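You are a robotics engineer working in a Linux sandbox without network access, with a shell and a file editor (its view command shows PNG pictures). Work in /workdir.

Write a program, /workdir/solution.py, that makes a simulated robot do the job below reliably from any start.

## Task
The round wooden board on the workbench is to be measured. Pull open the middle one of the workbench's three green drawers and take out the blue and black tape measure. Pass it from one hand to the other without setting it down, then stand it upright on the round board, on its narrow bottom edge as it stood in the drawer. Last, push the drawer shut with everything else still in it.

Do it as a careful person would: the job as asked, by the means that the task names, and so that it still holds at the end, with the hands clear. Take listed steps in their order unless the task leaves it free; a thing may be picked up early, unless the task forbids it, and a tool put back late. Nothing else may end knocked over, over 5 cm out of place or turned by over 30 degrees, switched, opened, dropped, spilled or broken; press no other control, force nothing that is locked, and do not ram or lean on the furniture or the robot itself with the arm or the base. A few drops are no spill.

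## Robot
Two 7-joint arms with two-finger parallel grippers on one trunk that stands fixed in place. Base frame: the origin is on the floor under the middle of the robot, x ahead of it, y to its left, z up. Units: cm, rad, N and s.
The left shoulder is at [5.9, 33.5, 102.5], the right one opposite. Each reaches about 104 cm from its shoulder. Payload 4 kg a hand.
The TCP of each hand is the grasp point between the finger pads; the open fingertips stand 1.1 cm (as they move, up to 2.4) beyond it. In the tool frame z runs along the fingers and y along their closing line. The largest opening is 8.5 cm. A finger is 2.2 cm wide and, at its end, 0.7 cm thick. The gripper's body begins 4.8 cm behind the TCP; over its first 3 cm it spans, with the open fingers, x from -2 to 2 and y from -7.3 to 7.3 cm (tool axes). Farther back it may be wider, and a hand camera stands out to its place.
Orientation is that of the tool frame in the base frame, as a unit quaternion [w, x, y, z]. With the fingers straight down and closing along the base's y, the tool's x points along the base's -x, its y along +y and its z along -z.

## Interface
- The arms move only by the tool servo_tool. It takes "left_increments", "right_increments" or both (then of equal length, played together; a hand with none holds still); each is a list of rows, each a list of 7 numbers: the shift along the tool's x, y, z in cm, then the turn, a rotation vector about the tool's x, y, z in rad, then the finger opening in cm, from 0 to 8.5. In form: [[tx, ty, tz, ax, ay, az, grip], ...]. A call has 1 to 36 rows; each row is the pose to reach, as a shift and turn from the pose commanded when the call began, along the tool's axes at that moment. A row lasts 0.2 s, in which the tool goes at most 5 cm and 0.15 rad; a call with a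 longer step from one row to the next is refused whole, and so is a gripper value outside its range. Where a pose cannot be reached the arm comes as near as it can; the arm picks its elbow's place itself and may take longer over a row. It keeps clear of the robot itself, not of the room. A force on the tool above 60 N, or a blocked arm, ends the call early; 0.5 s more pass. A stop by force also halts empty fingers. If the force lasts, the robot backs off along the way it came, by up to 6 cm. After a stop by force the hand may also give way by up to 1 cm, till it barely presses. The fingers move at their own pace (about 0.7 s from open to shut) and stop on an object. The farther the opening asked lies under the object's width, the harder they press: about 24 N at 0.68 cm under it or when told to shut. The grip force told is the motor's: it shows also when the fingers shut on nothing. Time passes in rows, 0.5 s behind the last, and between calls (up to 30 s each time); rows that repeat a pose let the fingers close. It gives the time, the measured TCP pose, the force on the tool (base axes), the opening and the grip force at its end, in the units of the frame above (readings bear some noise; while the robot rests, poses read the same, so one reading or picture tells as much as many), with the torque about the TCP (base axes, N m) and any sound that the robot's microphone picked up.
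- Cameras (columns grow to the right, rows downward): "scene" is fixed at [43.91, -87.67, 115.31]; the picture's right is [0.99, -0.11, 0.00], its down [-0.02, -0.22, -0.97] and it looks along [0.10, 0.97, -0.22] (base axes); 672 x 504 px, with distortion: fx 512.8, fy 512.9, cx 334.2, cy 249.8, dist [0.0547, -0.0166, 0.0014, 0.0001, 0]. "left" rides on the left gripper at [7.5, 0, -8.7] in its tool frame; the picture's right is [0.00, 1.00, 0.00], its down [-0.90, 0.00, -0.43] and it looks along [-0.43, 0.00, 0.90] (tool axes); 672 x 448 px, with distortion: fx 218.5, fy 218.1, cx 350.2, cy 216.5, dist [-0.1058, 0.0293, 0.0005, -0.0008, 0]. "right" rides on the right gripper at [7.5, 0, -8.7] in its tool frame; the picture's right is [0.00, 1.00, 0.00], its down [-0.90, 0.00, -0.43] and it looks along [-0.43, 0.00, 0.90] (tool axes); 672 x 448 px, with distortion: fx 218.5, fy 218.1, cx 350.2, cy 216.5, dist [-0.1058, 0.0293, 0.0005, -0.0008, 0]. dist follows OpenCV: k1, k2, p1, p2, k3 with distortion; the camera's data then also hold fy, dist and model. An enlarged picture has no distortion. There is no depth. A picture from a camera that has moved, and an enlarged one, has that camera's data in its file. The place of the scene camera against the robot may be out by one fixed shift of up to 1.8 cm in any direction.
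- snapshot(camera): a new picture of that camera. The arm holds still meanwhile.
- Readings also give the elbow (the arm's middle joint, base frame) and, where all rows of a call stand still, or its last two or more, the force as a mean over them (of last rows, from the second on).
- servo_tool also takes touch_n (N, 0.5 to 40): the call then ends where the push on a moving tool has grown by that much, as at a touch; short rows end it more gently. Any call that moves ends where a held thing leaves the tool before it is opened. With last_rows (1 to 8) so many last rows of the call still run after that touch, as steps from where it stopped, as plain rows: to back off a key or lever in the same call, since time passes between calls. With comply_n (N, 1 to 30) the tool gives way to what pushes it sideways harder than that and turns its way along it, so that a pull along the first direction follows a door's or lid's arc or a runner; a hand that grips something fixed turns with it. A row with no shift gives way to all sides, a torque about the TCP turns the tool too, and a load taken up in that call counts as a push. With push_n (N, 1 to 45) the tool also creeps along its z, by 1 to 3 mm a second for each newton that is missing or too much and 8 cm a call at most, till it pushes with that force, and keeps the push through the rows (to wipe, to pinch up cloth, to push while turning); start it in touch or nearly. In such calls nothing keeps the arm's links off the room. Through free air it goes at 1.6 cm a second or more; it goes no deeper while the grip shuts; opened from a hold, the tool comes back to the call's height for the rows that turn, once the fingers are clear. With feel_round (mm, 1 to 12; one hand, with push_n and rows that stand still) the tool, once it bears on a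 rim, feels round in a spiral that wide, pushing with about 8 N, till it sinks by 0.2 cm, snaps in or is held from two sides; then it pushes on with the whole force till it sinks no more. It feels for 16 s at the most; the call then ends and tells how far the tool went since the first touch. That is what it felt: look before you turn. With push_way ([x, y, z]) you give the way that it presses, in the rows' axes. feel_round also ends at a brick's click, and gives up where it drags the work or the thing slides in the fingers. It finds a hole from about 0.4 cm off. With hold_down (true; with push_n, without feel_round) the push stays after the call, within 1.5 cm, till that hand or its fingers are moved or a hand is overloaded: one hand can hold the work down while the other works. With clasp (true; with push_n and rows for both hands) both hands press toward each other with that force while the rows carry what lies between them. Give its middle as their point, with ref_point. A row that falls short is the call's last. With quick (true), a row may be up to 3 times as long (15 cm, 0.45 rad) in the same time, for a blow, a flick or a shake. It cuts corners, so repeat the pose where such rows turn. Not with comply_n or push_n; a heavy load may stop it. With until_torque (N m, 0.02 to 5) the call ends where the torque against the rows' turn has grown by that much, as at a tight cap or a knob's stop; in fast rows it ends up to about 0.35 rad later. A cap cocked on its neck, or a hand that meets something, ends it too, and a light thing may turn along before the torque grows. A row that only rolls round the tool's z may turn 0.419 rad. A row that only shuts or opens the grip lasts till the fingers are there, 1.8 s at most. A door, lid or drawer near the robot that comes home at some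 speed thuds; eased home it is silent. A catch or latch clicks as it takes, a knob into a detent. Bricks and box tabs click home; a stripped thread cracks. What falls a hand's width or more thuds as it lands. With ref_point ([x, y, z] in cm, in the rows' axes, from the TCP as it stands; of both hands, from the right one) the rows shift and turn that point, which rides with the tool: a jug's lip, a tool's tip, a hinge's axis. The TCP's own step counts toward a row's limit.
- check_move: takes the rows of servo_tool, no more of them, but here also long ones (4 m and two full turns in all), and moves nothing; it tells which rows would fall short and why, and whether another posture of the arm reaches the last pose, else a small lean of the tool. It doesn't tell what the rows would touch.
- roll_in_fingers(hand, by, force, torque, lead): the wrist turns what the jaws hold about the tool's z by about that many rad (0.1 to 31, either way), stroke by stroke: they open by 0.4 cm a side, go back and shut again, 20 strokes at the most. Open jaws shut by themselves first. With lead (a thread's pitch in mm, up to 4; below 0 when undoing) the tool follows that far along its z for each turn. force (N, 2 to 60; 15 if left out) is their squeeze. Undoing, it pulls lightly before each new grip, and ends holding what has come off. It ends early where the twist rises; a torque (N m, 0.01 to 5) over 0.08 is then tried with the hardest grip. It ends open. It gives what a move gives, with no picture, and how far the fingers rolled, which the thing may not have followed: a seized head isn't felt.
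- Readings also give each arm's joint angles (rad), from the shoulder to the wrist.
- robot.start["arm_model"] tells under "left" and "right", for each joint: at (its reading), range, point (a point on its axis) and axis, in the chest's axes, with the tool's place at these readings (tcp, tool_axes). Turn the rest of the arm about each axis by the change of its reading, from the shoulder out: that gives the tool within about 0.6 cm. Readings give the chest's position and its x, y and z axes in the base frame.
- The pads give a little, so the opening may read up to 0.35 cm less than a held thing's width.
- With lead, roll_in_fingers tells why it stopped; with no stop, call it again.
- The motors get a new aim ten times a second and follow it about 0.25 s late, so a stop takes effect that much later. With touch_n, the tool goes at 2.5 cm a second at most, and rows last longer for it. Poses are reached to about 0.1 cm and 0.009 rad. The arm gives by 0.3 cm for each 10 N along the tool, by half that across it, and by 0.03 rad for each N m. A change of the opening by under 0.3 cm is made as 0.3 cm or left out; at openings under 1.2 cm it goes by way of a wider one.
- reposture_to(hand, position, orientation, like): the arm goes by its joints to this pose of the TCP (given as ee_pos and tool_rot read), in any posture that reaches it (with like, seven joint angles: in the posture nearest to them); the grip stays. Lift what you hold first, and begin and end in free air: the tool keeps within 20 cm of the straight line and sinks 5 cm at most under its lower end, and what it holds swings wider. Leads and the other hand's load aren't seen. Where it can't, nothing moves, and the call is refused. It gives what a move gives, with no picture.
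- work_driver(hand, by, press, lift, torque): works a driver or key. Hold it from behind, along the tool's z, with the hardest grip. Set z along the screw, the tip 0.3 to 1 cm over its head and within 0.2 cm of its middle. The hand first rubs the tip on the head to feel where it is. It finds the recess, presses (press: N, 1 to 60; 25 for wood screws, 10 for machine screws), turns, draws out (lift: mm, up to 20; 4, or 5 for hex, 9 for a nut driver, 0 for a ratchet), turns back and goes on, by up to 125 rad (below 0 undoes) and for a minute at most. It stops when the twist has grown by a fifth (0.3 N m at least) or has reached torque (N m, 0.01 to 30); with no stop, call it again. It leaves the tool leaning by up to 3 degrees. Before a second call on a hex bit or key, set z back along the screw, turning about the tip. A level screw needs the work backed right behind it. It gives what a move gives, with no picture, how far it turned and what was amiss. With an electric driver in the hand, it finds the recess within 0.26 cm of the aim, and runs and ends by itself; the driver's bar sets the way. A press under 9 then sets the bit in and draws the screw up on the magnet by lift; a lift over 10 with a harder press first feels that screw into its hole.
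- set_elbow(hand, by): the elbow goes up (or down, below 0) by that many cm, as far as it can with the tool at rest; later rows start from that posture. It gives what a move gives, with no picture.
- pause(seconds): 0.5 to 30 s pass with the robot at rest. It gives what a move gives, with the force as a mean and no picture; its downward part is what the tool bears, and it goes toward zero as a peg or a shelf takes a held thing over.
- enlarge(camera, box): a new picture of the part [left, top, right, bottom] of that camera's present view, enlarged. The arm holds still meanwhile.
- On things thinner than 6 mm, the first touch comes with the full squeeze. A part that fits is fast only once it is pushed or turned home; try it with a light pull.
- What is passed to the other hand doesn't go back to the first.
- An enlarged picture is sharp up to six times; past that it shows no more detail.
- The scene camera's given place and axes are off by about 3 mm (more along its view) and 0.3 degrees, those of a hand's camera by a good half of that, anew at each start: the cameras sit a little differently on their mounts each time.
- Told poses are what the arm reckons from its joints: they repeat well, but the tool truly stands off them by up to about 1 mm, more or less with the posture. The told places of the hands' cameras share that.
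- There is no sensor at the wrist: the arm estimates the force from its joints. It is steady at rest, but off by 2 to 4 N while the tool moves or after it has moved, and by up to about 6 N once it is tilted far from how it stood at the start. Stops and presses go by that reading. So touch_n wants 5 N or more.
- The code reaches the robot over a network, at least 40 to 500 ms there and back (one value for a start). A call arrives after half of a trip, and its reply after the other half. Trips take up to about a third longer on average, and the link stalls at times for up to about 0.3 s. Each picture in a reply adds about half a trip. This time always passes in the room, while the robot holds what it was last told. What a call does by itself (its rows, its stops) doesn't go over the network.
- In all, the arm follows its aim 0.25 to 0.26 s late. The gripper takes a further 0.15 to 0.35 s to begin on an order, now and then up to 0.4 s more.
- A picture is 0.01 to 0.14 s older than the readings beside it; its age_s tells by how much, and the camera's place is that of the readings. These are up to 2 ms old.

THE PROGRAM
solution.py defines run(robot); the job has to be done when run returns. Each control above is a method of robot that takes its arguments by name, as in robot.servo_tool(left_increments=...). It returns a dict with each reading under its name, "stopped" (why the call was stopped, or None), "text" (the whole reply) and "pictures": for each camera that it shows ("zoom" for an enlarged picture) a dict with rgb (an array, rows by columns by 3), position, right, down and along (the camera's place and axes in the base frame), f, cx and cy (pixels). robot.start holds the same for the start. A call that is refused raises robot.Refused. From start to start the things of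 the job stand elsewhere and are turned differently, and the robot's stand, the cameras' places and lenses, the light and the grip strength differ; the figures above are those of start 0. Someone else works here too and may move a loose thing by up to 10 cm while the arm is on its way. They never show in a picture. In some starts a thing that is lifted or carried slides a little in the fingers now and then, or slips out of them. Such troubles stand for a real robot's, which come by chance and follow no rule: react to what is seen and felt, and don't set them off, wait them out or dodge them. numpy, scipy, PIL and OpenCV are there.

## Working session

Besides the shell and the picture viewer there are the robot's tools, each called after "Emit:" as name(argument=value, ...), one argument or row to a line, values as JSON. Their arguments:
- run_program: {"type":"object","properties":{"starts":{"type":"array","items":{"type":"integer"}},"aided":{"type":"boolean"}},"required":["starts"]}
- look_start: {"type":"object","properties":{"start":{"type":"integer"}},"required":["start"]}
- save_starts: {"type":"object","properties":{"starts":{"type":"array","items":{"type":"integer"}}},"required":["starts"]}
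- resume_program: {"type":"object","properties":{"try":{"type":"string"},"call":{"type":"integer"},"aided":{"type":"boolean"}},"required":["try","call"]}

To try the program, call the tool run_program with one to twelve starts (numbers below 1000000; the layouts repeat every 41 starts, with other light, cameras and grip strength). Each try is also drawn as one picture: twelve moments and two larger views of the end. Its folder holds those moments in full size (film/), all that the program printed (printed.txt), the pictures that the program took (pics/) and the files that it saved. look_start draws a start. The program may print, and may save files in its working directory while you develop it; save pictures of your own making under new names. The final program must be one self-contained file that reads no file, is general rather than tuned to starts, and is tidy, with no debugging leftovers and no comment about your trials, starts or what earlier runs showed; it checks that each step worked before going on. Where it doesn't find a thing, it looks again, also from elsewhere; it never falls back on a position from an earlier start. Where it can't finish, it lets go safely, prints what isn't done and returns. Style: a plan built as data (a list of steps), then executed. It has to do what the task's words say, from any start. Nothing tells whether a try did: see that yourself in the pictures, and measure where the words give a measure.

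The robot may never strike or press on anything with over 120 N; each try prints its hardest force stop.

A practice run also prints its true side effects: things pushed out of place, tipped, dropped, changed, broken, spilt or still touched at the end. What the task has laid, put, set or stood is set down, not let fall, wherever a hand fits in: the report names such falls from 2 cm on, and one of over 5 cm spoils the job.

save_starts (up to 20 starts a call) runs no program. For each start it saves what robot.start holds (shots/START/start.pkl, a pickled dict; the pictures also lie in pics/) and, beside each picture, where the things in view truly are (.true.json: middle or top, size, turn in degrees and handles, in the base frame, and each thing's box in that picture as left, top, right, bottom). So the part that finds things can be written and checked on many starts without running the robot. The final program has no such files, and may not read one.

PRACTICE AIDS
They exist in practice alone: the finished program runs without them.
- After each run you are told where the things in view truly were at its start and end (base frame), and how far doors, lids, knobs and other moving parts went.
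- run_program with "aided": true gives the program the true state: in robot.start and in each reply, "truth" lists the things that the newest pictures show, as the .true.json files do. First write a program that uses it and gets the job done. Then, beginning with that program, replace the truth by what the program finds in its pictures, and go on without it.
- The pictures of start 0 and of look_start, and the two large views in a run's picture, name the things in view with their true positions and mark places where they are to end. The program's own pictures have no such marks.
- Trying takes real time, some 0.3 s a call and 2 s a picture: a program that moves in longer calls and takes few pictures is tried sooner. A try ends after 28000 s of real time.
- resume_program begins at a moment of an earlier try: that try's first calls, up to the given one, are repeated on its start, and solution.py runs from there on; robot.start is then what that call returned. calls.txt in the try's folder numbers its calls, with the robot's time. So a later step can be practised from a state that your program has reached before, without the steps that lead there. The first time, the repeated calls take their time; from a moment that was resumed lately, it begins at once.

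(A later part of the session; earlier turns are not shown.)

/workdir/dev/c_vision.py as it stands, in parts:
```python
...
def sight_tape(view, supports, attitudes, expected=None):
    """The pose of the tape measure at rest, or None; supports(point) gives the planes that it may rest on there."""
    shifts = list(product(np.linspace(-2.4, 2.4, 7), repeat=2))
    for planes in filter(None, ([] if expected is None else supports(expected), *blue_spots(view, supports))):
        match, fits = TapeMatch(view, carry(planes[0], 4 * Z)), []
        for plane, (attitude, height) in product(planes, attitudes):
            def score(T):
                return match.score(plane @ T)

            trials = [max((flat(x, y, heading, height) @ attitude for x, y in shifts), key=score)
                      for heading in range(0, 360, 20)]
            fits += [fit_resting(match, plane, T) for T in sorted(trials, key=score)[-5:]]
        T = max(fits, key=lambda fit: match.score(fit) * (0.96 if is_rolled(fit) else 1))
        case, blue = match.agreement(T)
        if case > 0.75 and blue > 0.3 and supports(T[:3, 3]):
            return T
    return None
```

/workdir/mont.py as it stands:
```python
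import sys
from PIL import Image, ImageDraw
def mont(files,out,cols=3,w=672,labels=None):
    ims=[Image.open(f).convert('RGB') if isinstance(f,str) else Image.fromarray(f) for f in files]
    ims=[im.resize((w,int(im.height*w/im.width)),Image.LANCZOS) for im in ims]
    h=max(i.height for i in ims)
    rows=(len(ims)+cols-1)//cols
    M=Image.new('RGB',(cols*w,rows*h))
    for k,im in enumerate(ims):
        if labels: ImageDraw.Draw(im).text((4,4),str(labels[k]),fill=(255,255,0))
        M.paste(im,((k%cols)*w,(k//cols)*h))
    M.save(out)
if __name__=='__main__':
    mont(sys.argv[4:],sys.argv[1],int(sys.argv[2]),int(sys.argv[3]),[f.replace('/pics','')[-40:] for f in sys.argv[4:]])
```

```bash
cd /workdir && sed -i 's/(0.96 if is_rolled(fit) else 1)/(0.92 if is_rolled(fit) else 1)/' dev/c_vision.py; grep -v "^    " runs/026_start3/log.txt | sed -n '/INJECT/,/== pass/p' | cut -c1-150 | head -12; python3 mont.py m.png 2 600 runs/026_start3/pics/051_left.png runs/028_start33/pics/070_right.png
```

```text
[27 79s] INJECT [('take', 2, 70)] at [-9.    8.13 93.  ]
[28 82s] serv left left hand out of reach, approached as far as the arm can: row 10 (row 10: joint 4 at its end (1 is at the shoulder); short by 0.5 c
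[29 84s] serv left heard: thud
[33 92s] == take the tape measure out
[37 97s] see_board False 0.4 [ 90.39 -17.8   87.  ] err [ 0.01 -0.1 ]
[37 97s] see_tape [ 7.8   2.03 72.  ] -2 up=1 err [ 5.57 -1.38 -1.8 ] yaw 153 tilt 0/90
[42 116s] see_tape [13.46  0.54 70.2 ] -154 up=0 err [ 0.13 -0.   -0.02] yaw 1 tilt 90/90
[47 141s] serv right stopped in row 13 (right hand): the force on the tool changed by as much as was asked; the commanded pose now lies on the row's l
[55 155s] see_board False 0.4 [ 90.39 -17.8   87.  ] err [ 0.01 -0.1 ]
[55 155s] see_tape [13.63  0.44 70.2 ] -153 up=0 err [ 0.25 -0.   -0.18] yaw 2 tilt 90/90
[58 171s] serv right stopped in row 24 (right hand): the force on the tool changed by as much as was asked; the commanded pose now lies on the row's l
[66 184s] see_board False 0.4 [ 90.39 -17.8   87.  ] err [ 0.01 -0.1 ]
```

View /workdir/m.png

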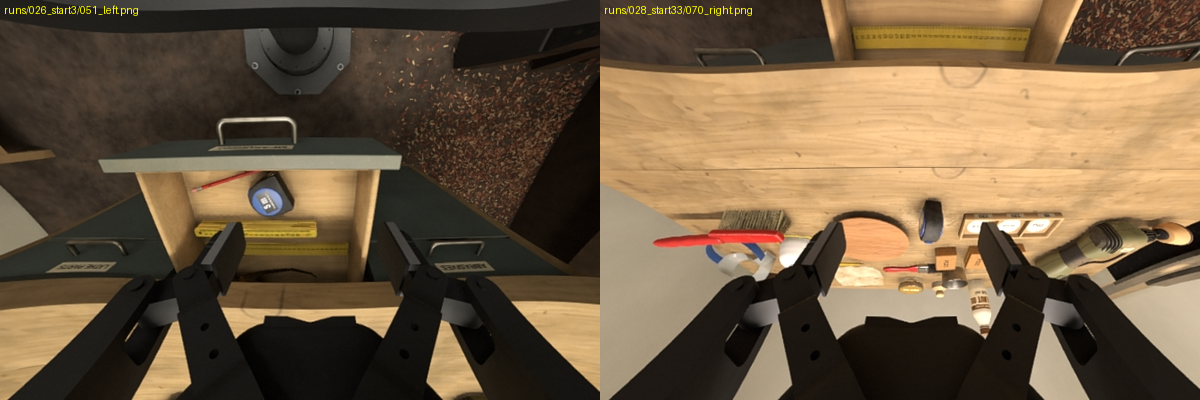

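```bash
cd /workdir; ls; ls dev; wc -l dev/[a-e]_*.py; cat dev/build.sh dev/all.sh
```

```text
dev
m.png
mont.py
pics
prog.py
runs
shots
solution.py
start0
summ.py
t.py
t10.py
t11.py
t12.py
t13.py
t14.py
t15.py
t16.py
t17.py
t18.py
t19.py
t2.py
t20.py
t21.py
t3.py
t4.py
t5.py
t6.py
t7.py
t8.py
t9.py
a_head.py
all.sh
b_shapes.py
bak1
bak2
bak3
bak4
base.py
bot.py
build.sh
c_vision.py
d_body.py
dev.sh
drop.py
drops.sh
e1.py
e2.py
e_job.py
ed.py
inj.sh
inject.py
kin.py
mock.py
off.py
resume.py
tapes.json
trailer.py
viz.py
  192 dev/a_head.py
   84 dev/b_shapes.py
  337 dev/c_vision.py
  206 dev/d_body.py
  839 dev/e_job.py
 1658 total
#!/bin/bash
cd /workdir; cat dev/a_head.py dev/b_shapes.py dev/c_vision.py $(ls dev/d_body.py dev/e_job.py 2>/dev/null) > prog.py
cd /workdir; bash dev/build.sh; (timeout 560 python3 dev/mock.py $(seq 0 2 40) > /tmp/m0.txt 2>&1 &  timeout 560 python3 dev/mock.py $(seq 1 2 40) > /tmp/m1.txt 2>&1; wait); sort -n /tmp/m0.txt /tmp/m1.txt > /tmp/m.txt
```

```bash
cd /workdir; bash dev/build.sh; wc prog.py; cat dev/a_head.py dev/b_shapes.py
```

```text
 1658 10001 83823 prog.py
"""Take the tape measure from the middle drawer, pass it between the hands, stand it on the board, shut the drawer.

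Lengths are in cm. The bench frame has its origin on the floor under the shut middle drawer's handle, x into the
bench and y along it to the left. The tape frame has its origin in the middle of the reel, x toward the blade's hook,
y across the case and z up.
"""
from collections import namedtuple
from contextlib import suppress
from functools import lru_cache
from itertools import product

import cv2
import numpy as np
from scipy.ndimage import map_coordinates
from scipy.optimize import minimize
from scipy.spatial import ConvexHull
from scipy.spatial.distance import cdist
from scipy.spatial.transform import Rotation

HANDS = ("left", "right")
OTHER = {"left": "right", "right": "left"}
X, Y, Z = np.eye(3)


class Failed(Exception):
    """A step that could not be done."""


class Blocked(Failed):
    """There is no clear way for an arm."""


class Moved(Failed):
    """A thing is no longer where it was seen."""


# ---------------------------------------------------------------- poses (4 x 4 matrices)

def unit(v):
    v = np.asarray(v, float)
    return v / np.linalg.norm(v, axis=-1, keepdims=True)


def pose(position=(0, 0, 0), axes=None):
    T = np.eye(4)
    T[:3, 3] = position
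    if axes is not None:
        T[:3, :3] = axes
    return T


def turn(axis, degrees):
    return pose(axes=Rotation.from_rotvec(np.radians(degrees) * np.asarray(axis, float)).as_matrix())


def aimed(position, z, x):
    """The pose with this z axis and its x axis as near to the given one as it can be."""
    z = unit(z)
    x = unit(np.asarray(x, float) - z * np.dot(x, z))
    return pose(position, np.column_stack([x, np.cross(z, x), z]))


def flat(x, y, heading, z=0.0):
    return pose((x, y, z)) @ turn(Z, heading)


def heading_of(v):
    return float(np.degrees(np.arctan2(v[1], v[0])))


def inv(T):
    return np.linalg.inv(T)


def carry(T, points):
    return np.asarray(points, float) @ np.swapaxes(T[..., :3, :3], -1, -2) + (
        T[:3, 3] if T.ndim == 2 else T[..., None, :3, 3])


def backed(T, distance):
    return T @ pose((0, 0, -distance))


def raised(T, height):
    return pose((0, 0, height)) @ T


def as_row(T):
    """The shift and the rotation vector of one pose or of many."""
    return np.concatenate([T[..., :3, 3], Rotation.from_matrix(T[..., :3, :3]).as_rotvec()], -1)


def from_rows(rows):
    T = np.tile(np.eye(4), (len(rows), 1, 1))
    T[:, :3, 3], T[:, :3, :3] = rows[:, :3], Rotation.from_rotvec(rows[:, 3:]).as_matrix()
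    return T


def gap(A, B):
    """Distance and angle (rad) between two poses."""
    return np.linalg.norm(as_row(inv(A) @ B).reshape(2, 3), axis=1)


def level_distance(a, b):
    return np.linalg.norm(np.subtract(a, b)[..., :2], axis=-1)


def box_distance(points, boxes):
    """Signed distance of points (..., 3) to the nearest of the boxes, each given as (low corner, high corner)."""
    nearest = np.full(points.shape[:-1], np.inf)
    for low, high in boxes:
        d = np.maximum(np.subtract(low, points), points - high)
        nearest = np.minimum(nearest, np.linalg.norm(np.maximum(d, 0), axis=-1) + np.minimum(d.max(-1), 0))
    return nearest


# ---------------------------------------------------------------- the arms

ARM_BALLS = 11
HAND_BALLS = np.array([(0, 0, -10), (0, 4, -6), (0, -4, -6), (0, 3, -0.5), (0, -3, -0.5), (7, 0, -10.5), (5, 0, -15)])
BALL_RADII = np.array([5.2] * ARM_BALLS + [4.5, 3.5, 3.5, 3, 3, 3, 4.5])


class Arm:
    """The kinematics of one arm, worked out for many postures at once."""

    def __init__(self, start, hand):
        model = start["arm_model"][hand]
        chest = pose(start["chest position"], np.array(start["chest axes"]).T)
        self.low, self.high = np.array(model["range"]).T
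        self.points = carry(chest, model["point"])
        self.axes = unit(np.array(model["axis"]) @ chest[:3, :3].T)
        self.tool = chest @ aimed(model["tcp"], model["tool_axes"][2], model["tool_axes"][0])
        self.tool, self.points, self.axes = (a[0] for a in self.forward(-np.array([model["at"]])))
        self.signs = np.sign(self.axes.sum(1))
        self.shoulder = self.points[1]
        self.upper, self.fore = np.linalg.norm(self.points[[3, 5]] - self.points[[1, 3]], axis=1)
        self.hand = np.linalg.norm(self.tool[:3, 3] - self.points[5])

    def forward(self, q):
        """Tool poses, joint places and joint axes for the joint angles q (n, 7)."""
        T = np.tile(np.eye(4), (len(q), 1, 1))
        points, axes = np.empty((2, len(q), 7, 3))
        for i, (point, axis) in enumerate(zip(self.points, self.axes)):
            R = T[:, :3, :3]
            points[:, i], axes[:, i] = R @ point + T[:, :3, 3], R @ axis
            K = np.cross(np.eye(3), axis)
            angle = q[:, i, None, None]
            T[:, :3, :3] = R @ (np.eye(3) + np.sin(angle) * K + (1 - np.cos(angle)) * (K @ K))
            T[:, :3, 3] = points[:, i] - T[:, :3, :3] @ point
        return T @ self.tool, points, axes

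    def approach(self, q, goals, rounds):
        """Move each posture toward its goal pose with the least joint motion; also gives the miss left (m, rad)."""
        for left in range(rounds, -1, -1):
            T, points, axes = self.forward(q)
            D = goals[:, :3, :3] @ T[:, :3, :3].transpose(0, 2, 1)
            twist = np.column_stack([D[:, 2, 1] - D[:, 1, 2], D[:, 0, 2] - D[:, 2, 0], D[:, 1, 0] - D[:, 0, 1]]) / 2
            miss = np.hstack([(goals[:, :3, 3] - T[:, :3, 3]) / 100, twist])
            if not left:
                return q, np.linalg.norm(miss, axis=1)
            Jt = np.concatenate([np.cross(axes, T[:, None, :3, 3] - points) / 100, axes], 2)
            step = (Jt @ np.linalg.solve(Jt.transpose(0, 2, 1) @ Jt + 1e-4 * np.eye(6), miss[..., None]))[..., 0]
            q = q + step / np.maximum(1, np.abs(step).max(1, keepdims=True) / 0.5)

    def postures(self, goal, swivels=np.arange(-75, 76, 15)):
        """Postures that reach a pose with the elbow swung by these angles from its highest place, wrist either way."""
        line = goal[:3, 3] - goal[:3, 2] * self.hand - self.shoulder
        span = np.linalg.norm(line)
        if not abs(self.upper - self.fore) + 5 < span < self.upper + self.fore - 0.5:
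            return np.empty((0, 7))
        lift = np.arccos((self.upper ** 2 + span ** 2 - self.fore ** 2) / (2 * self.upper * span))
        bend = np.arccos((span ** 2 - self.upper ** 2 - self.fore ** 2) / (2 * self.upper * self.fore))
        base = Rotation.from_matrix(aimed((0, 0, 0), line, -Z)[:3, :3])
        upper = base * Rotation.from_euler("ZY", [(np.radians(s), -lift) for s in swivels])
        fore = upper * Rotation.from_euler("Y", bend)
        wrist = (fore.inv() * Rotation.from_matrix(goal[:3, :3] @ self.tool[:3, :3].T)).as_euler("ZYZ")
        arm = np.column_stack([upper.as_euler("ZYZ"), np.full(len(swivels), bend)])
        q = np.vstack([np.hstack([arm, wrist]), np.hstack([arm, wrist * (1, -1, 1) + (np.pi, 0, np.pi)])]) * self.signs
        q, miss = self.approach((q + np.pi) % (2 * np.pi) - np.pi, np.tile(goal, (len(q), 1, 1)), 4)
        return q[(miss < 2e-3) & (self.slack(q) > 0.05)]

    def slack(self, q):
        return np.minimum(q - self.low, self.high - q).min(-1)

    def balls(self, q):
        """The middles of balls that cover the arm and the hand."""
        T, points, _ = self.forward(q)
        shoulder, elbow, wrist, palm = points[:, 1], points[:, 3], points[:, 5], carry(T, [(0, 0, -17)])[:, 0]
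        links = [np.linspace(shoulder, elbow, 6, axis=1)[:, 2:], np.linspace(elbow, wrist, 6, axis=1)[:, 1:],
                 np.linspace(wrist, palm, 3, axis=1)[:, 1:]]
        return np.concatenate([*links, carry(T, HAND_BALLS)], 1)


# ---------------------------------------------------------------- shapes of the room, the hands and the tape measure

BENCH_TOP, BENCH_EDGE, BENCH_HALF = 85.0, 0.7, 65.0
HANDLE_HEIGHT, HANDLE_SPACING = 72.5, 37.2
DRAWER_FLOOR, DRAWER_RIM, PANEL_TOP, PANEL_MIDDLE = 68.6, 77.3, 80.0, 4.3
BOARD_RADIUS, BOARD_TOP = 9.9, 87.0
BOARD_STRIP = ((-9.7, -2.6, BENCH_TOP), (9.7, 2.6, BOARD_TOP))
BENCH = [((BENCH_EDGE, -BENCH_HALF, 81), (70, BENCH_HALF, BENCH_TOP)), ((3.4, -58, 0), (70, 58, 81))]
DRAWER_RIMS = [((3.4, -18.5, 75.5), (5.2, 18.5, PANEL_TOP)), ((5.2, -17.1, 75.5), (6.2, 17.1, DRAWER_RIM)),
               ((5.2, 15.9, 75.5), (38, 17.1, DRAWER_RIM)), ((5.2, -17.1, 75.5), (38, -15.9, DRAWER_RIM))]
DRAWER_FRONT = np.vstack([np.linspace((3.4, -18.5, 70), (3.4, 18.5, 70), 20), [(0, -5.5, 70), (0, 5.5, 70)]])
DRAWER_BULK = ((-0.6, -18.5, 66), (38, 18.5, PANEL_TOP))
DRAWER_CONTENTS = ((6.2, -15.9, DRAWER_FLOOR), (38, 15.9, 72.0))
FOLDING_RULE = ((19.2, -15.9, DRAWER_FLOOR), (21.2, 8.6, 72.0))
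BENCH_CLUTTER = [((18, -BENCH_HALF, BENCH_TOP), (70, -33, 94)), ((24, 10, BENCH_TOP), (70, BENCH_HALF, 93)),
                 ((9, -33, BENCH_TOP), (52, 10, BOARD_TOP)), ((52, -BENCH_HALF, BENCH_TOP), (70, BENCH_HALF, 102))]
NEIGHBOURS = [((-90, 69, 0), (70, 130, 121)), ((-130, -170, 0), (70, -112, 190))]
TRUNK = [((-16, -45, 0), (16, 45, 74)), ((-9, -3, 74), (-3, 3, 175)),
         ((1.4, 29, 74), (10.4, 38, 98)), ((1.4, -38, 74), (10.4, -29, 98))]

CAMERA = aimed((7.5, 0, -8.7), (-0.431, 0, 0.902), Y)
FINGERTIP = 2.3
TAPE_WIDTH, TAPE_LENGTH, TAPE_HEIGHT, TAPE_FOOT, REEL_RADIUS = 3.2, 7.15, 6.7, 3.4, 2.7
TAPE_OUTLINE = [(-3.1, -3.4), (3.4, -3.4), (3.7, -3.1), (3.7, -0.8), (3.4, 0.8), (2.95, 2.0), (2.1, 2.8), (1.2, 3.2),
                (0, 3.3), (-1.1, 3.1), (-2.15, 2.5), (-2.95, 1.6), (-3.35, 0.3), (-3.45, -0.9), (-3.45, -3.0)]


def prism(outline, axis, low, high):
    """The corners of a convex outline drawn out along one axis."""
    return np.vstack([np.insert(np.array(outline, float), axis, end, axis=1) for end in (low, high)])


def rectangle(left, right, bottom, top):
    return [(left, bottom), (right, bottom), (right, top), (left, top)]


def circle(radius, corners):
    angles = np.arange(corners) * 2 * np.pi / corners
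    return radius * np.column_stack([np.cos(angles), np.sin(angles)])


class Solid:
    """A body made of prisms, with points along all their edges."""

    def __init__(self, parts):
        self.parts = parts
        self.planes = [np.unique(ConvexHull(part).equations.round(5), axis=0) for part in parts]
        edges = []
        for part in parts:
            near, far = np.split(part, 2)
            edges += [*zip(near, far), *zip(near, np.roll(near, 1, 0)), *zip(far, np.roll(far, 1, 0))]
        self.points = np.vstack([np.linspace(a, b, int(np.linalg.norm(b - a) / 0.45) + 1, endpoint=False)
                                 for a, b in edges])

    def distance(self, points):
        return np.min([(points @ planes[:, :3].T + planes[:, 3]).max(-1) for planes in self.planes], axis=0)


@lru_cache(maxsize=None)
def fingers(opening):
    """The two fingers with their links, in the tool frame."""
    y = opening / 2
    z = np.sqrt(5.75 ** 2 - (y - 0.57) ** 2) - 4.4
    knuckle = (6.2 + 0.17 * y, -6.9 - 0.45 * y)
    pad = [(y, z + 1.05), (y + 0.65, z + 1.05), (y + 1.1, z + 0.3), (y + 1.1, z - 2.7), (y, z - 2.7)]
    root = [(y, z - 2.7), (y + 1.15, z - 2.7), (y + 2.95, z - 3.7), (y + 3.2, z - 4.5), (y, z - 4.5)]
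    link = [(y, z - 4.5), (y + 3.2, z - 4.5), knuckle, (knuckle[0] - 0.4, -9.5), (0.8, -9.5), (0.8, -7.5)]
    parts = [prism(pad, 0, -1.15, 1.15), prism(root, 0, -1.55, 1.55), prism(link, 0, -1.95, 1.95)]
    return Solid(parts + [part * (1, -1, 1) for part in parts])


PALM = Solid([prism([(-2.2, -4.8), (2.2, -4.8), (4.0, -8), (3.7, -10.2), (-3.7, -10.2), (-4.0, -8)], 0, -1.5, 1.5),
              prism(circle(3.9, 10), 2, -22, -10.2),
              prism(rectangle(-5.3, -3.1, -12.1, -8.3), 1, -1.7, 1.7),
              prism([(6.35, -9.4), (8.7, -8.4), (9.75, -10.6), (7.6, -11.6), (3.5, -12.8), (3.5, -11.4)], 1, -1.3, 1.3),
              prism(rectangle(3.3, 7.8, -16.6, -13.8), 1, -4.5, 4.5)])

CASE = prism(TAPE_OUTLINE, 1, -1.5, 1.5)
REELS = {side: prism(circle(REEL_RADIUS, 20), 1, 1.5 * side, 1.6 * side) for side in (-1, 1)}
BADGES = {-1: prism(rectangle(-2.0, 2.0, -1.2, 1.15), 1, -1.6, -1.61),
          1: prism(rectangle(-1.1, 1.1, -2.1, 2.3), 1, 1.6, 1.65)}
BUTTON = prism([(1.45, 3.1), (1.6, 3.4), (2.05, 3.35), (2.9, 2.5), (2.85, 2.15)], 1, -0.65, 0.65)
```

```bash
cd /workdir; export OMP_NUM_THREADS=1 OPENBLAS_NUM_THREADS=1; bash dev/all.sh; cat /tmp/m.txt | cut -c1-200; awk 'length>120' prog.py | wc -l; python3 -m pyflakes prog.py 2>&1 | head
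```

```text
0 [9.9, 12.8, 178] find:l3.9,r1.5 open:l1.1,r1.7,r0.2,l0.5 s=28 open: take:r1.7s,l5.5 pass:r1.2 stan:l0.3,r3.6,r1.6 clea:r1.2s shut:l1.2s,r1.4 clea:l0.4 t=129 n=54 cpu=8
1 [14.3, 10.1, 60] find:l4.0,r1.5 open:l1.8,r1.1,l0.2,r0.6 s=28 open: take:r0.2,r1.8s,l2.9 pass:r0.6 stan:l0.3,r3.4,r0.5 clea:r0.6s shut:l2.0s,r1.6s clea:r1.2s t=136 n=58 cpu=9
2 [12.7, 9.1, -2] find:l3.1s,r1.5 open:l3.5,r3.1,l0.2,r0.5 s=23 open: take:r0.3,r2.5s,l3.4 pass:r1.3 stan:l0.3,r2.5,r1.3 clea:r0.4 shut:l2.0s,r1.4s clea:r1.2s t=132 n=56 cpu=8
3 [13.6, 8.4, -169] find:l3.5s,r2.0s open:l2.8,r3.6,r0.2,l0.6 s=23 open: take:r1.9,l3.3s pass:r0.4 stan:l0.4,r1.8,r0.5 clea:r0.2 shut:l1.4s,r2.0s clea:l1.2s t=142 n=58 cpu=8
4 [10.4, 12.5, -155] find:l3.5s,r1.7 open:l2.2,r1.1,l0.5,r0.5 s=28 open: take:r0.2,r1.8s,l5.5s pass:r1.3s stan:l0.4,r2.6,r0.7 clea:l0.1,r0.4 shut:l2.2s,r1.3s clea:r0.8 t=139 n=58 cpu=9
5 [11.6, 12.2, 160] find:l4.2s,r2.8 open:l1.1,r0.4,l0.2,r0.5 s=30 open: take:r0.2,r2.4s,l3.8 pass:r0.7s stan:l0.3,r1.9,r0.2 clea:r0.2 shut:l1.9s,r1.4s clea:r0.4 t=130 n=55 cpu=8
6 [10.4, 11.5, -176] find:l4.3s,r2.6 open:l1.3,r0.5,l0.3,r0.6 s=30 open: take:r0.1,r2.0,l3.4 pass:r1.6s stan:l0.3,r2.6,r1.1 clea:r0.4 shut:l2.0s,r1.4s clea:r1.0s t=134 n=56 cpu=9
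7 [10.6, 9.7, -17] find:l3.1s,r1.4 open:l3.6,r2.7,l0.3,r0.6 s=23 open: take:r0.2,r2.5s,l3.1 pass:r1.9s stan:l0.2,r2.6,r1.4 clea:r0.4 shut:l2.0s,r1.4s clea:r1.2s t=132 n=56 cpu=9
8 [16.5, 4.9, 91] find:l3.0s,r1.5 open:l3.5,r3.1,l0.2,r0.5 s=23 open:l-,r0.3,r0.3 take:r0.3,r2.2s,l2.7 pass:r0.7s stan:l0.3,r1.6,r0.1 clea:r0.5 shut:l4.6s,r4.3,l-,r1.1s clea:r1.1s t=172 n=77 cpu=9
9 [13, 8.8, -177] find:l3.9,r1.9 open:l0.5,r0.9,r0.3,l0.5 s=30 open: take:r2.4s,l3.3s pass:r0.7s stan:l0.2,r1.8,r0.2 clea:r0.2 shut:l1.3s,r1.9s clea:l0.4 t=130 n=55 cpu=9
10 [15.2, 8.3, -89] find:l2.4,r2.9 open:l-,r2.0,l0.4,r0.7 s=28 open: take:l2.2s,r3.4s pass:l0.8s stan:r0.5s,l1.6,l0.5 clea:l1.0s shut:l2.9s,r1.7s clea:r0.3 t=139 n=57 cpu=8
11 [10.4, 12.1, 118] find:l2.6,r1.5 open:l4.9s,r2.8,l0.3,r0.6 s=23 open: take:r0.1,r2.2,l3.5s pass:r0.6s stan:l0.2,r1.8,r0.2 clea:r0.2 shut:l2.7s,r1.4s clea:r0.8 t=130 n=55 cpu=9
12 [16.1, -7.3, 93] find:l3.8,r2.8 open:l1.0,r0.4,l0.2,r0.6 s=30 open: take:r0.2,r2.1,l2.6 pass:r1.5s stan:l0.3,r3.3,r0.9 clea:r0.4 shut:l1.9s,r1.3s clea:r1.0s t=137 n=56 cpu=9
13 [12.4, 9.3, 130] find:l-,r1.9s open:l2.0s,r4.6s,r0.2,l0.9 s=29 open: take:r5.6s,l6.9 pass:r2.8s stan:l0.3,r2.5,r1.1 clea:r1.1s shut:l1.3s,r2.1s clea:l0.4 t=145 n=57 cpu=7
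14 [10, 12.1, 68] find:l3.7s,r3.8 open:l0.7,r-,l1.3s s=30 open: take:r4.6s,l13.5 pass:r2.2s stan:l0.5s,r2.2,r1.2 clea:r0.4 shut:l0.8,r- clea:l0.3 t=135 n=55 cpu=7
15 [11.48, 11.14, 119.0] find:l4.2s,r1.6 open:l2.8,r-,r0.3,l0.6 s=23 open: take:r1.6s,l2.4 pass:r0.6s stan:l0.3,r2.2,r0.1 clea:r0.8s shut:l1.5s,r2.3s clea:l0.3 t=128 n=55 cpu=8
16 [10.9, 7.6, 172] find:l1.6,r1.6 open:l4.5,r2.8,l0.2,r0.6 s=23 open: take:r0.1,r2.8,l3.6 pass:r1.8s stan:l0.3,r2.8,r1.4 clea:r0.5 shut:l2.8s,r0.7 clea:r0.3 t=126 n=54 cpu=9
17 [13.5, 11.9, 138] find:l4.3s,r2.8 open:l1.5,r0.5,l0.3,r0.8 s=30 open: take:r0.1,r2.1,l2.6 pass:r0.5 stan:l0.3,r1.8,r0.5 clea:r0.5 shut:l2.0s,r1.0 clea:r0.6 t=127 n=53 cpu=9
18 [11.2, 12.2, -100] find:l3.5s,r1.5 open:l2.6,r3.3,r0.2,l0.6 s=24 open: take:r2.2s,l4.2s pass:r1.4 stan:l0.9,r2.4,r1.4 clea:r0.7 shut:l1.3s,r1.7 clea:l0.4 t=129 n=55 cpu=9
19 [12, 9.9, 90] find:l3.0,r2.8 open:l-,r1.1,l0.2,r0.9 s=30 open: take:r0.2,r2.8s,l3.3 pass:r1.7 stan:l0.2,r3.2,r1.8 clea:r0.9s shut:l2.6s,r1.0 clea:r0.3 t=131 n=54 cpu=9
20 [13.92, 7.51, -19.0] find:l4.1s,r1.5 open:l1.8,r4.8,r0.2,l0.6 s=28 open: take:r1.7s,l2.8 pass:r0.6s stan:l0.3,r2.3,r0.1 clea:r0.7 shut:l2.0s,r1.1s clea:r1.1s t=132 n=55 cpu=9
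21 [10.04, 11.77, -62.0] find:l3.1s,r1.4 open:l3.5,r3.0,l0.2,r0.5 s=23 open: take:r0.2,r1.6s,l3.0 pass:r0.6s stan:l0.3,r2.1,r0.1 clea:r0.7s shut:l2.0s,r1.6s clea:r1.2s t=132 n=56 cpu=9
22 [13.3, 13.91, 171.0] find:l3.5,r1.8 open:l1.8,r1.3,l0.2,r0.5 s=28 open: take:r0.2,l4.4,r2.3s,l4.0 pass:r1.7 stan:l0.3,r3.3,r2.1 clea:r1.2s shut:l2.0s,r1.0 clea:r0.3 t=155 n=65 cpu=12
23 [12.37, 7.89, 28.0] find:l2.3,r2.8 open:l-,r2.1,l0.4,r0.7 s=28 open: take:r0.1,r1.7,l2.4 pass:r0.7s stan:l0.3,r2.0,r0.6 clea:r0.5 shut:l2.8s,r1.1 clea:r0.6 t=133 n=53 cpu=9
24 [13.43, 12.14, 159.0] find:l3.5s,r1.7 open:l1.9,r1.1,l0.2,r0.6 s=28 open: take:r0.1,r1.7s,l3.3 pass:r0.6s stan:l0.3,r1.8,r0.2 clea:r0.2 shut:l2.0s,r1.4s clea:r0.8 t=130 n=54 cpu=9
25 [14.5, 11.26, 132.0] find:l3.6s,r1.8 open:l1.9,r1.1,l0.2,r0.5 s=28 open: take:r0.2,r2.2s,l2.8 pass:r0.7s stan:l0.3,r1.9,r0.3 clea:r0.2 shut:l2.0s,r1.3s clea:r0.8 t=131 n=54 cpu=9
26 [15.9, -2.9, -92] find:l2.4,r3.1 open:l-,r3.3s,l0.3,r0.9 s=23 open: take:l4.8s,r7.7s pass:l1.2s stan:r0.7s,l2.5,l0.0 clea:l0.7 shut:l2.0s,r1.6s clea:l0.1,r0.4 t=143 n=60 cpu=8
27 [11.27, 11.67, -172.0] find:l3.0,r1.6 open:l4.5,r3.8,l0.2,r0.7 s=23 open: take:l0.2,l2.4s,r5.2 pass:l1.5 stan:r0.2,l2.2,l1.3 clea:l0.6 shut:l2.9s,r1.3s clea:r0.3 t=128 n=54 cpu=9
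28 [16.09, 13.08, -168.0] find:l3.2,r1.5 open:l2.8,r-,r0.2,l0.6 s=23 open:l0.3,r-,l0.3 take:l3.5,r1.6s,l3.4s pass:r0.6s stan:l0.5,r2.6,r0.0 clea:r0.3 shut:l4.4,r4.6s,l0.6,r- clea:l1.1s t=185 n=85 cpu=
29 [15.93, 12.3, 172] find:l2.1,r1.5 open:l4.4,r3.8,l0.2,r0.7 s=23 open:l-,r0.3,r0.3 take:r0.1,r2.7s,l5.3 pass:r0.9s stan:l0.3,r1.9,r0.4 clea:r0.2 shut:l5.1s,r4.5s,l-,r1.2s clea:r1.1s t=171 n=77 cpu=9
30 [13.8, 12.4, -175] find:l3.6s,r1.7 open:l1.9,r1.8,l0.2,r0.6 s=28 open: take:r0.1,r1.3,l4.3 pass:r1.2 stan:l0.3,r3.2,r1.2 clea:r0.3 shut:l2.0s,r1.4s clea:r0.9 t=129 n=54 cpu=9
31 [14.2, 8.5, 180] find:l3.1s,r1.4 open:l3.5,r3.2,l0.2,r0.5 s=23 open: take:r0.2,r1.9s,l3.4s pass:r0.6s stan:l0.4,r1.6,r0.1 clea:r0.2 shut:l1.8,r1.3s clea:r1.2s t=134 n=58 cpu=9
32 [16.5, 13.4, 174] find:l2.3,r1.5 open:l4.5,r3.3,l0.4,r0.5 s=23 open:l-,r0.3,r0.3 take:r0.2,l3.3,r2.2s,l3.4 pass:r2.0s stan:l0.3,r2.4,r1.0 clea:r0.4 shut:l4.8,r4.8s,l-,r0.6 clea:r1.1s t=195 n=87 cpu
33 [12.6, 12.3, -99] find:l2.6s,r2.8 open:l-,r2.0,l0.3,r0.6 s=28 open: take:r0.2,r2.7,l3.6 pass:r1.8 stan:l0.4,r2.6,r1.5 clea:r0.4 shut:l3.0s,r0.9 clea:r0.8 t=130 n=54 cpu=9
34 [20.67, 13.3, 171] find:l3.1s,r1.5 open:l3.5,r2.9,l0.2,r0.5 s=23 open:l-,r0.3,r0.3 take:r0.3,l3.4,r2.1s,l3.5 pass:r1.4 stan:l0.3,r2.3,r1.2 clea:r0.6 shut:l4.3,r5.1s,l1.5,r- clea:l0.3 t=184 n=83 cpu
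35 [12.1, 8.1, 18] find:l1.8,r1.5 open:l4.3,r2.8,l0.2,r0.5 s=23 open: take:l1.8s,r2.9 pass:l1.5s stan:r0.2,l3.0,l1.3 clea:l0.5 shut:l2.7s,r1.3s clea:r0.3 t=124 n=54 cpu=8
36 [13.05, 13.2, -13] find:l3.9,r1.4 open:l2.4,r4.0,r0.2,l0.6 s=24 open: take:l4.0,r1.8s,l3.4 pass:r1.4 stan:l2.6,r2.6,r1.4 clea:r0.5 shut:l1.2s,r2.2s clea:l0.3 t=144 n=62 cpu=11
37 [11.45, 11.7, -13] find:l3.4s,r1.4 open:l2.8,r3.5,r0.2,l0.6 s=23 open: take:r1.5s,l3.3 pass:r1.2s stan:l0.9,r3.5,r0.8 clea:r0.2 shut:l1.2s,r2.1s clea:l0.4 t=120 n=52 cpu=8
38 [10.7, 11.2, -79] find:l3.1s,r1.5 open:l3.6,r3.0,l0.3,r0.5 s=23 open: take:r0.2,r1.5s,l2.7 pass:r0.6s stan:l0.3,r2.4,r0.3 clea:r0.4 shut:l1.9s,r1.4s clea:r0.9 t=129 n=54 cpu=9
39 [11.8, 8.7, -32] find:l2.5,r1.6 open:l4.8s,r2.8,l0.3,r0.5 s=23 open: take:r0.1,r1.6s,l2.2 pass:r1.5s stan:l0.2,r2.8,r1.0 clea:r0.4 shut:l3.0s,r0.7 clea:r0.3 t=126 n=54 cpu=9
40 [14.2, 6.6, -1] find:l1.8,r1.5 open:l3.5,r3.2,l0.2,r0.5 s=23 open: take:r0.2,r2.3,l4.0s pass:r0.9s stan:l0.4,r1.3,r0.2 clea:r0.3 shut:l2.2s,r1.1s clea:r0.9 t=137 n=57 cpu=9
0
python3.13: No module named pyflakes
```

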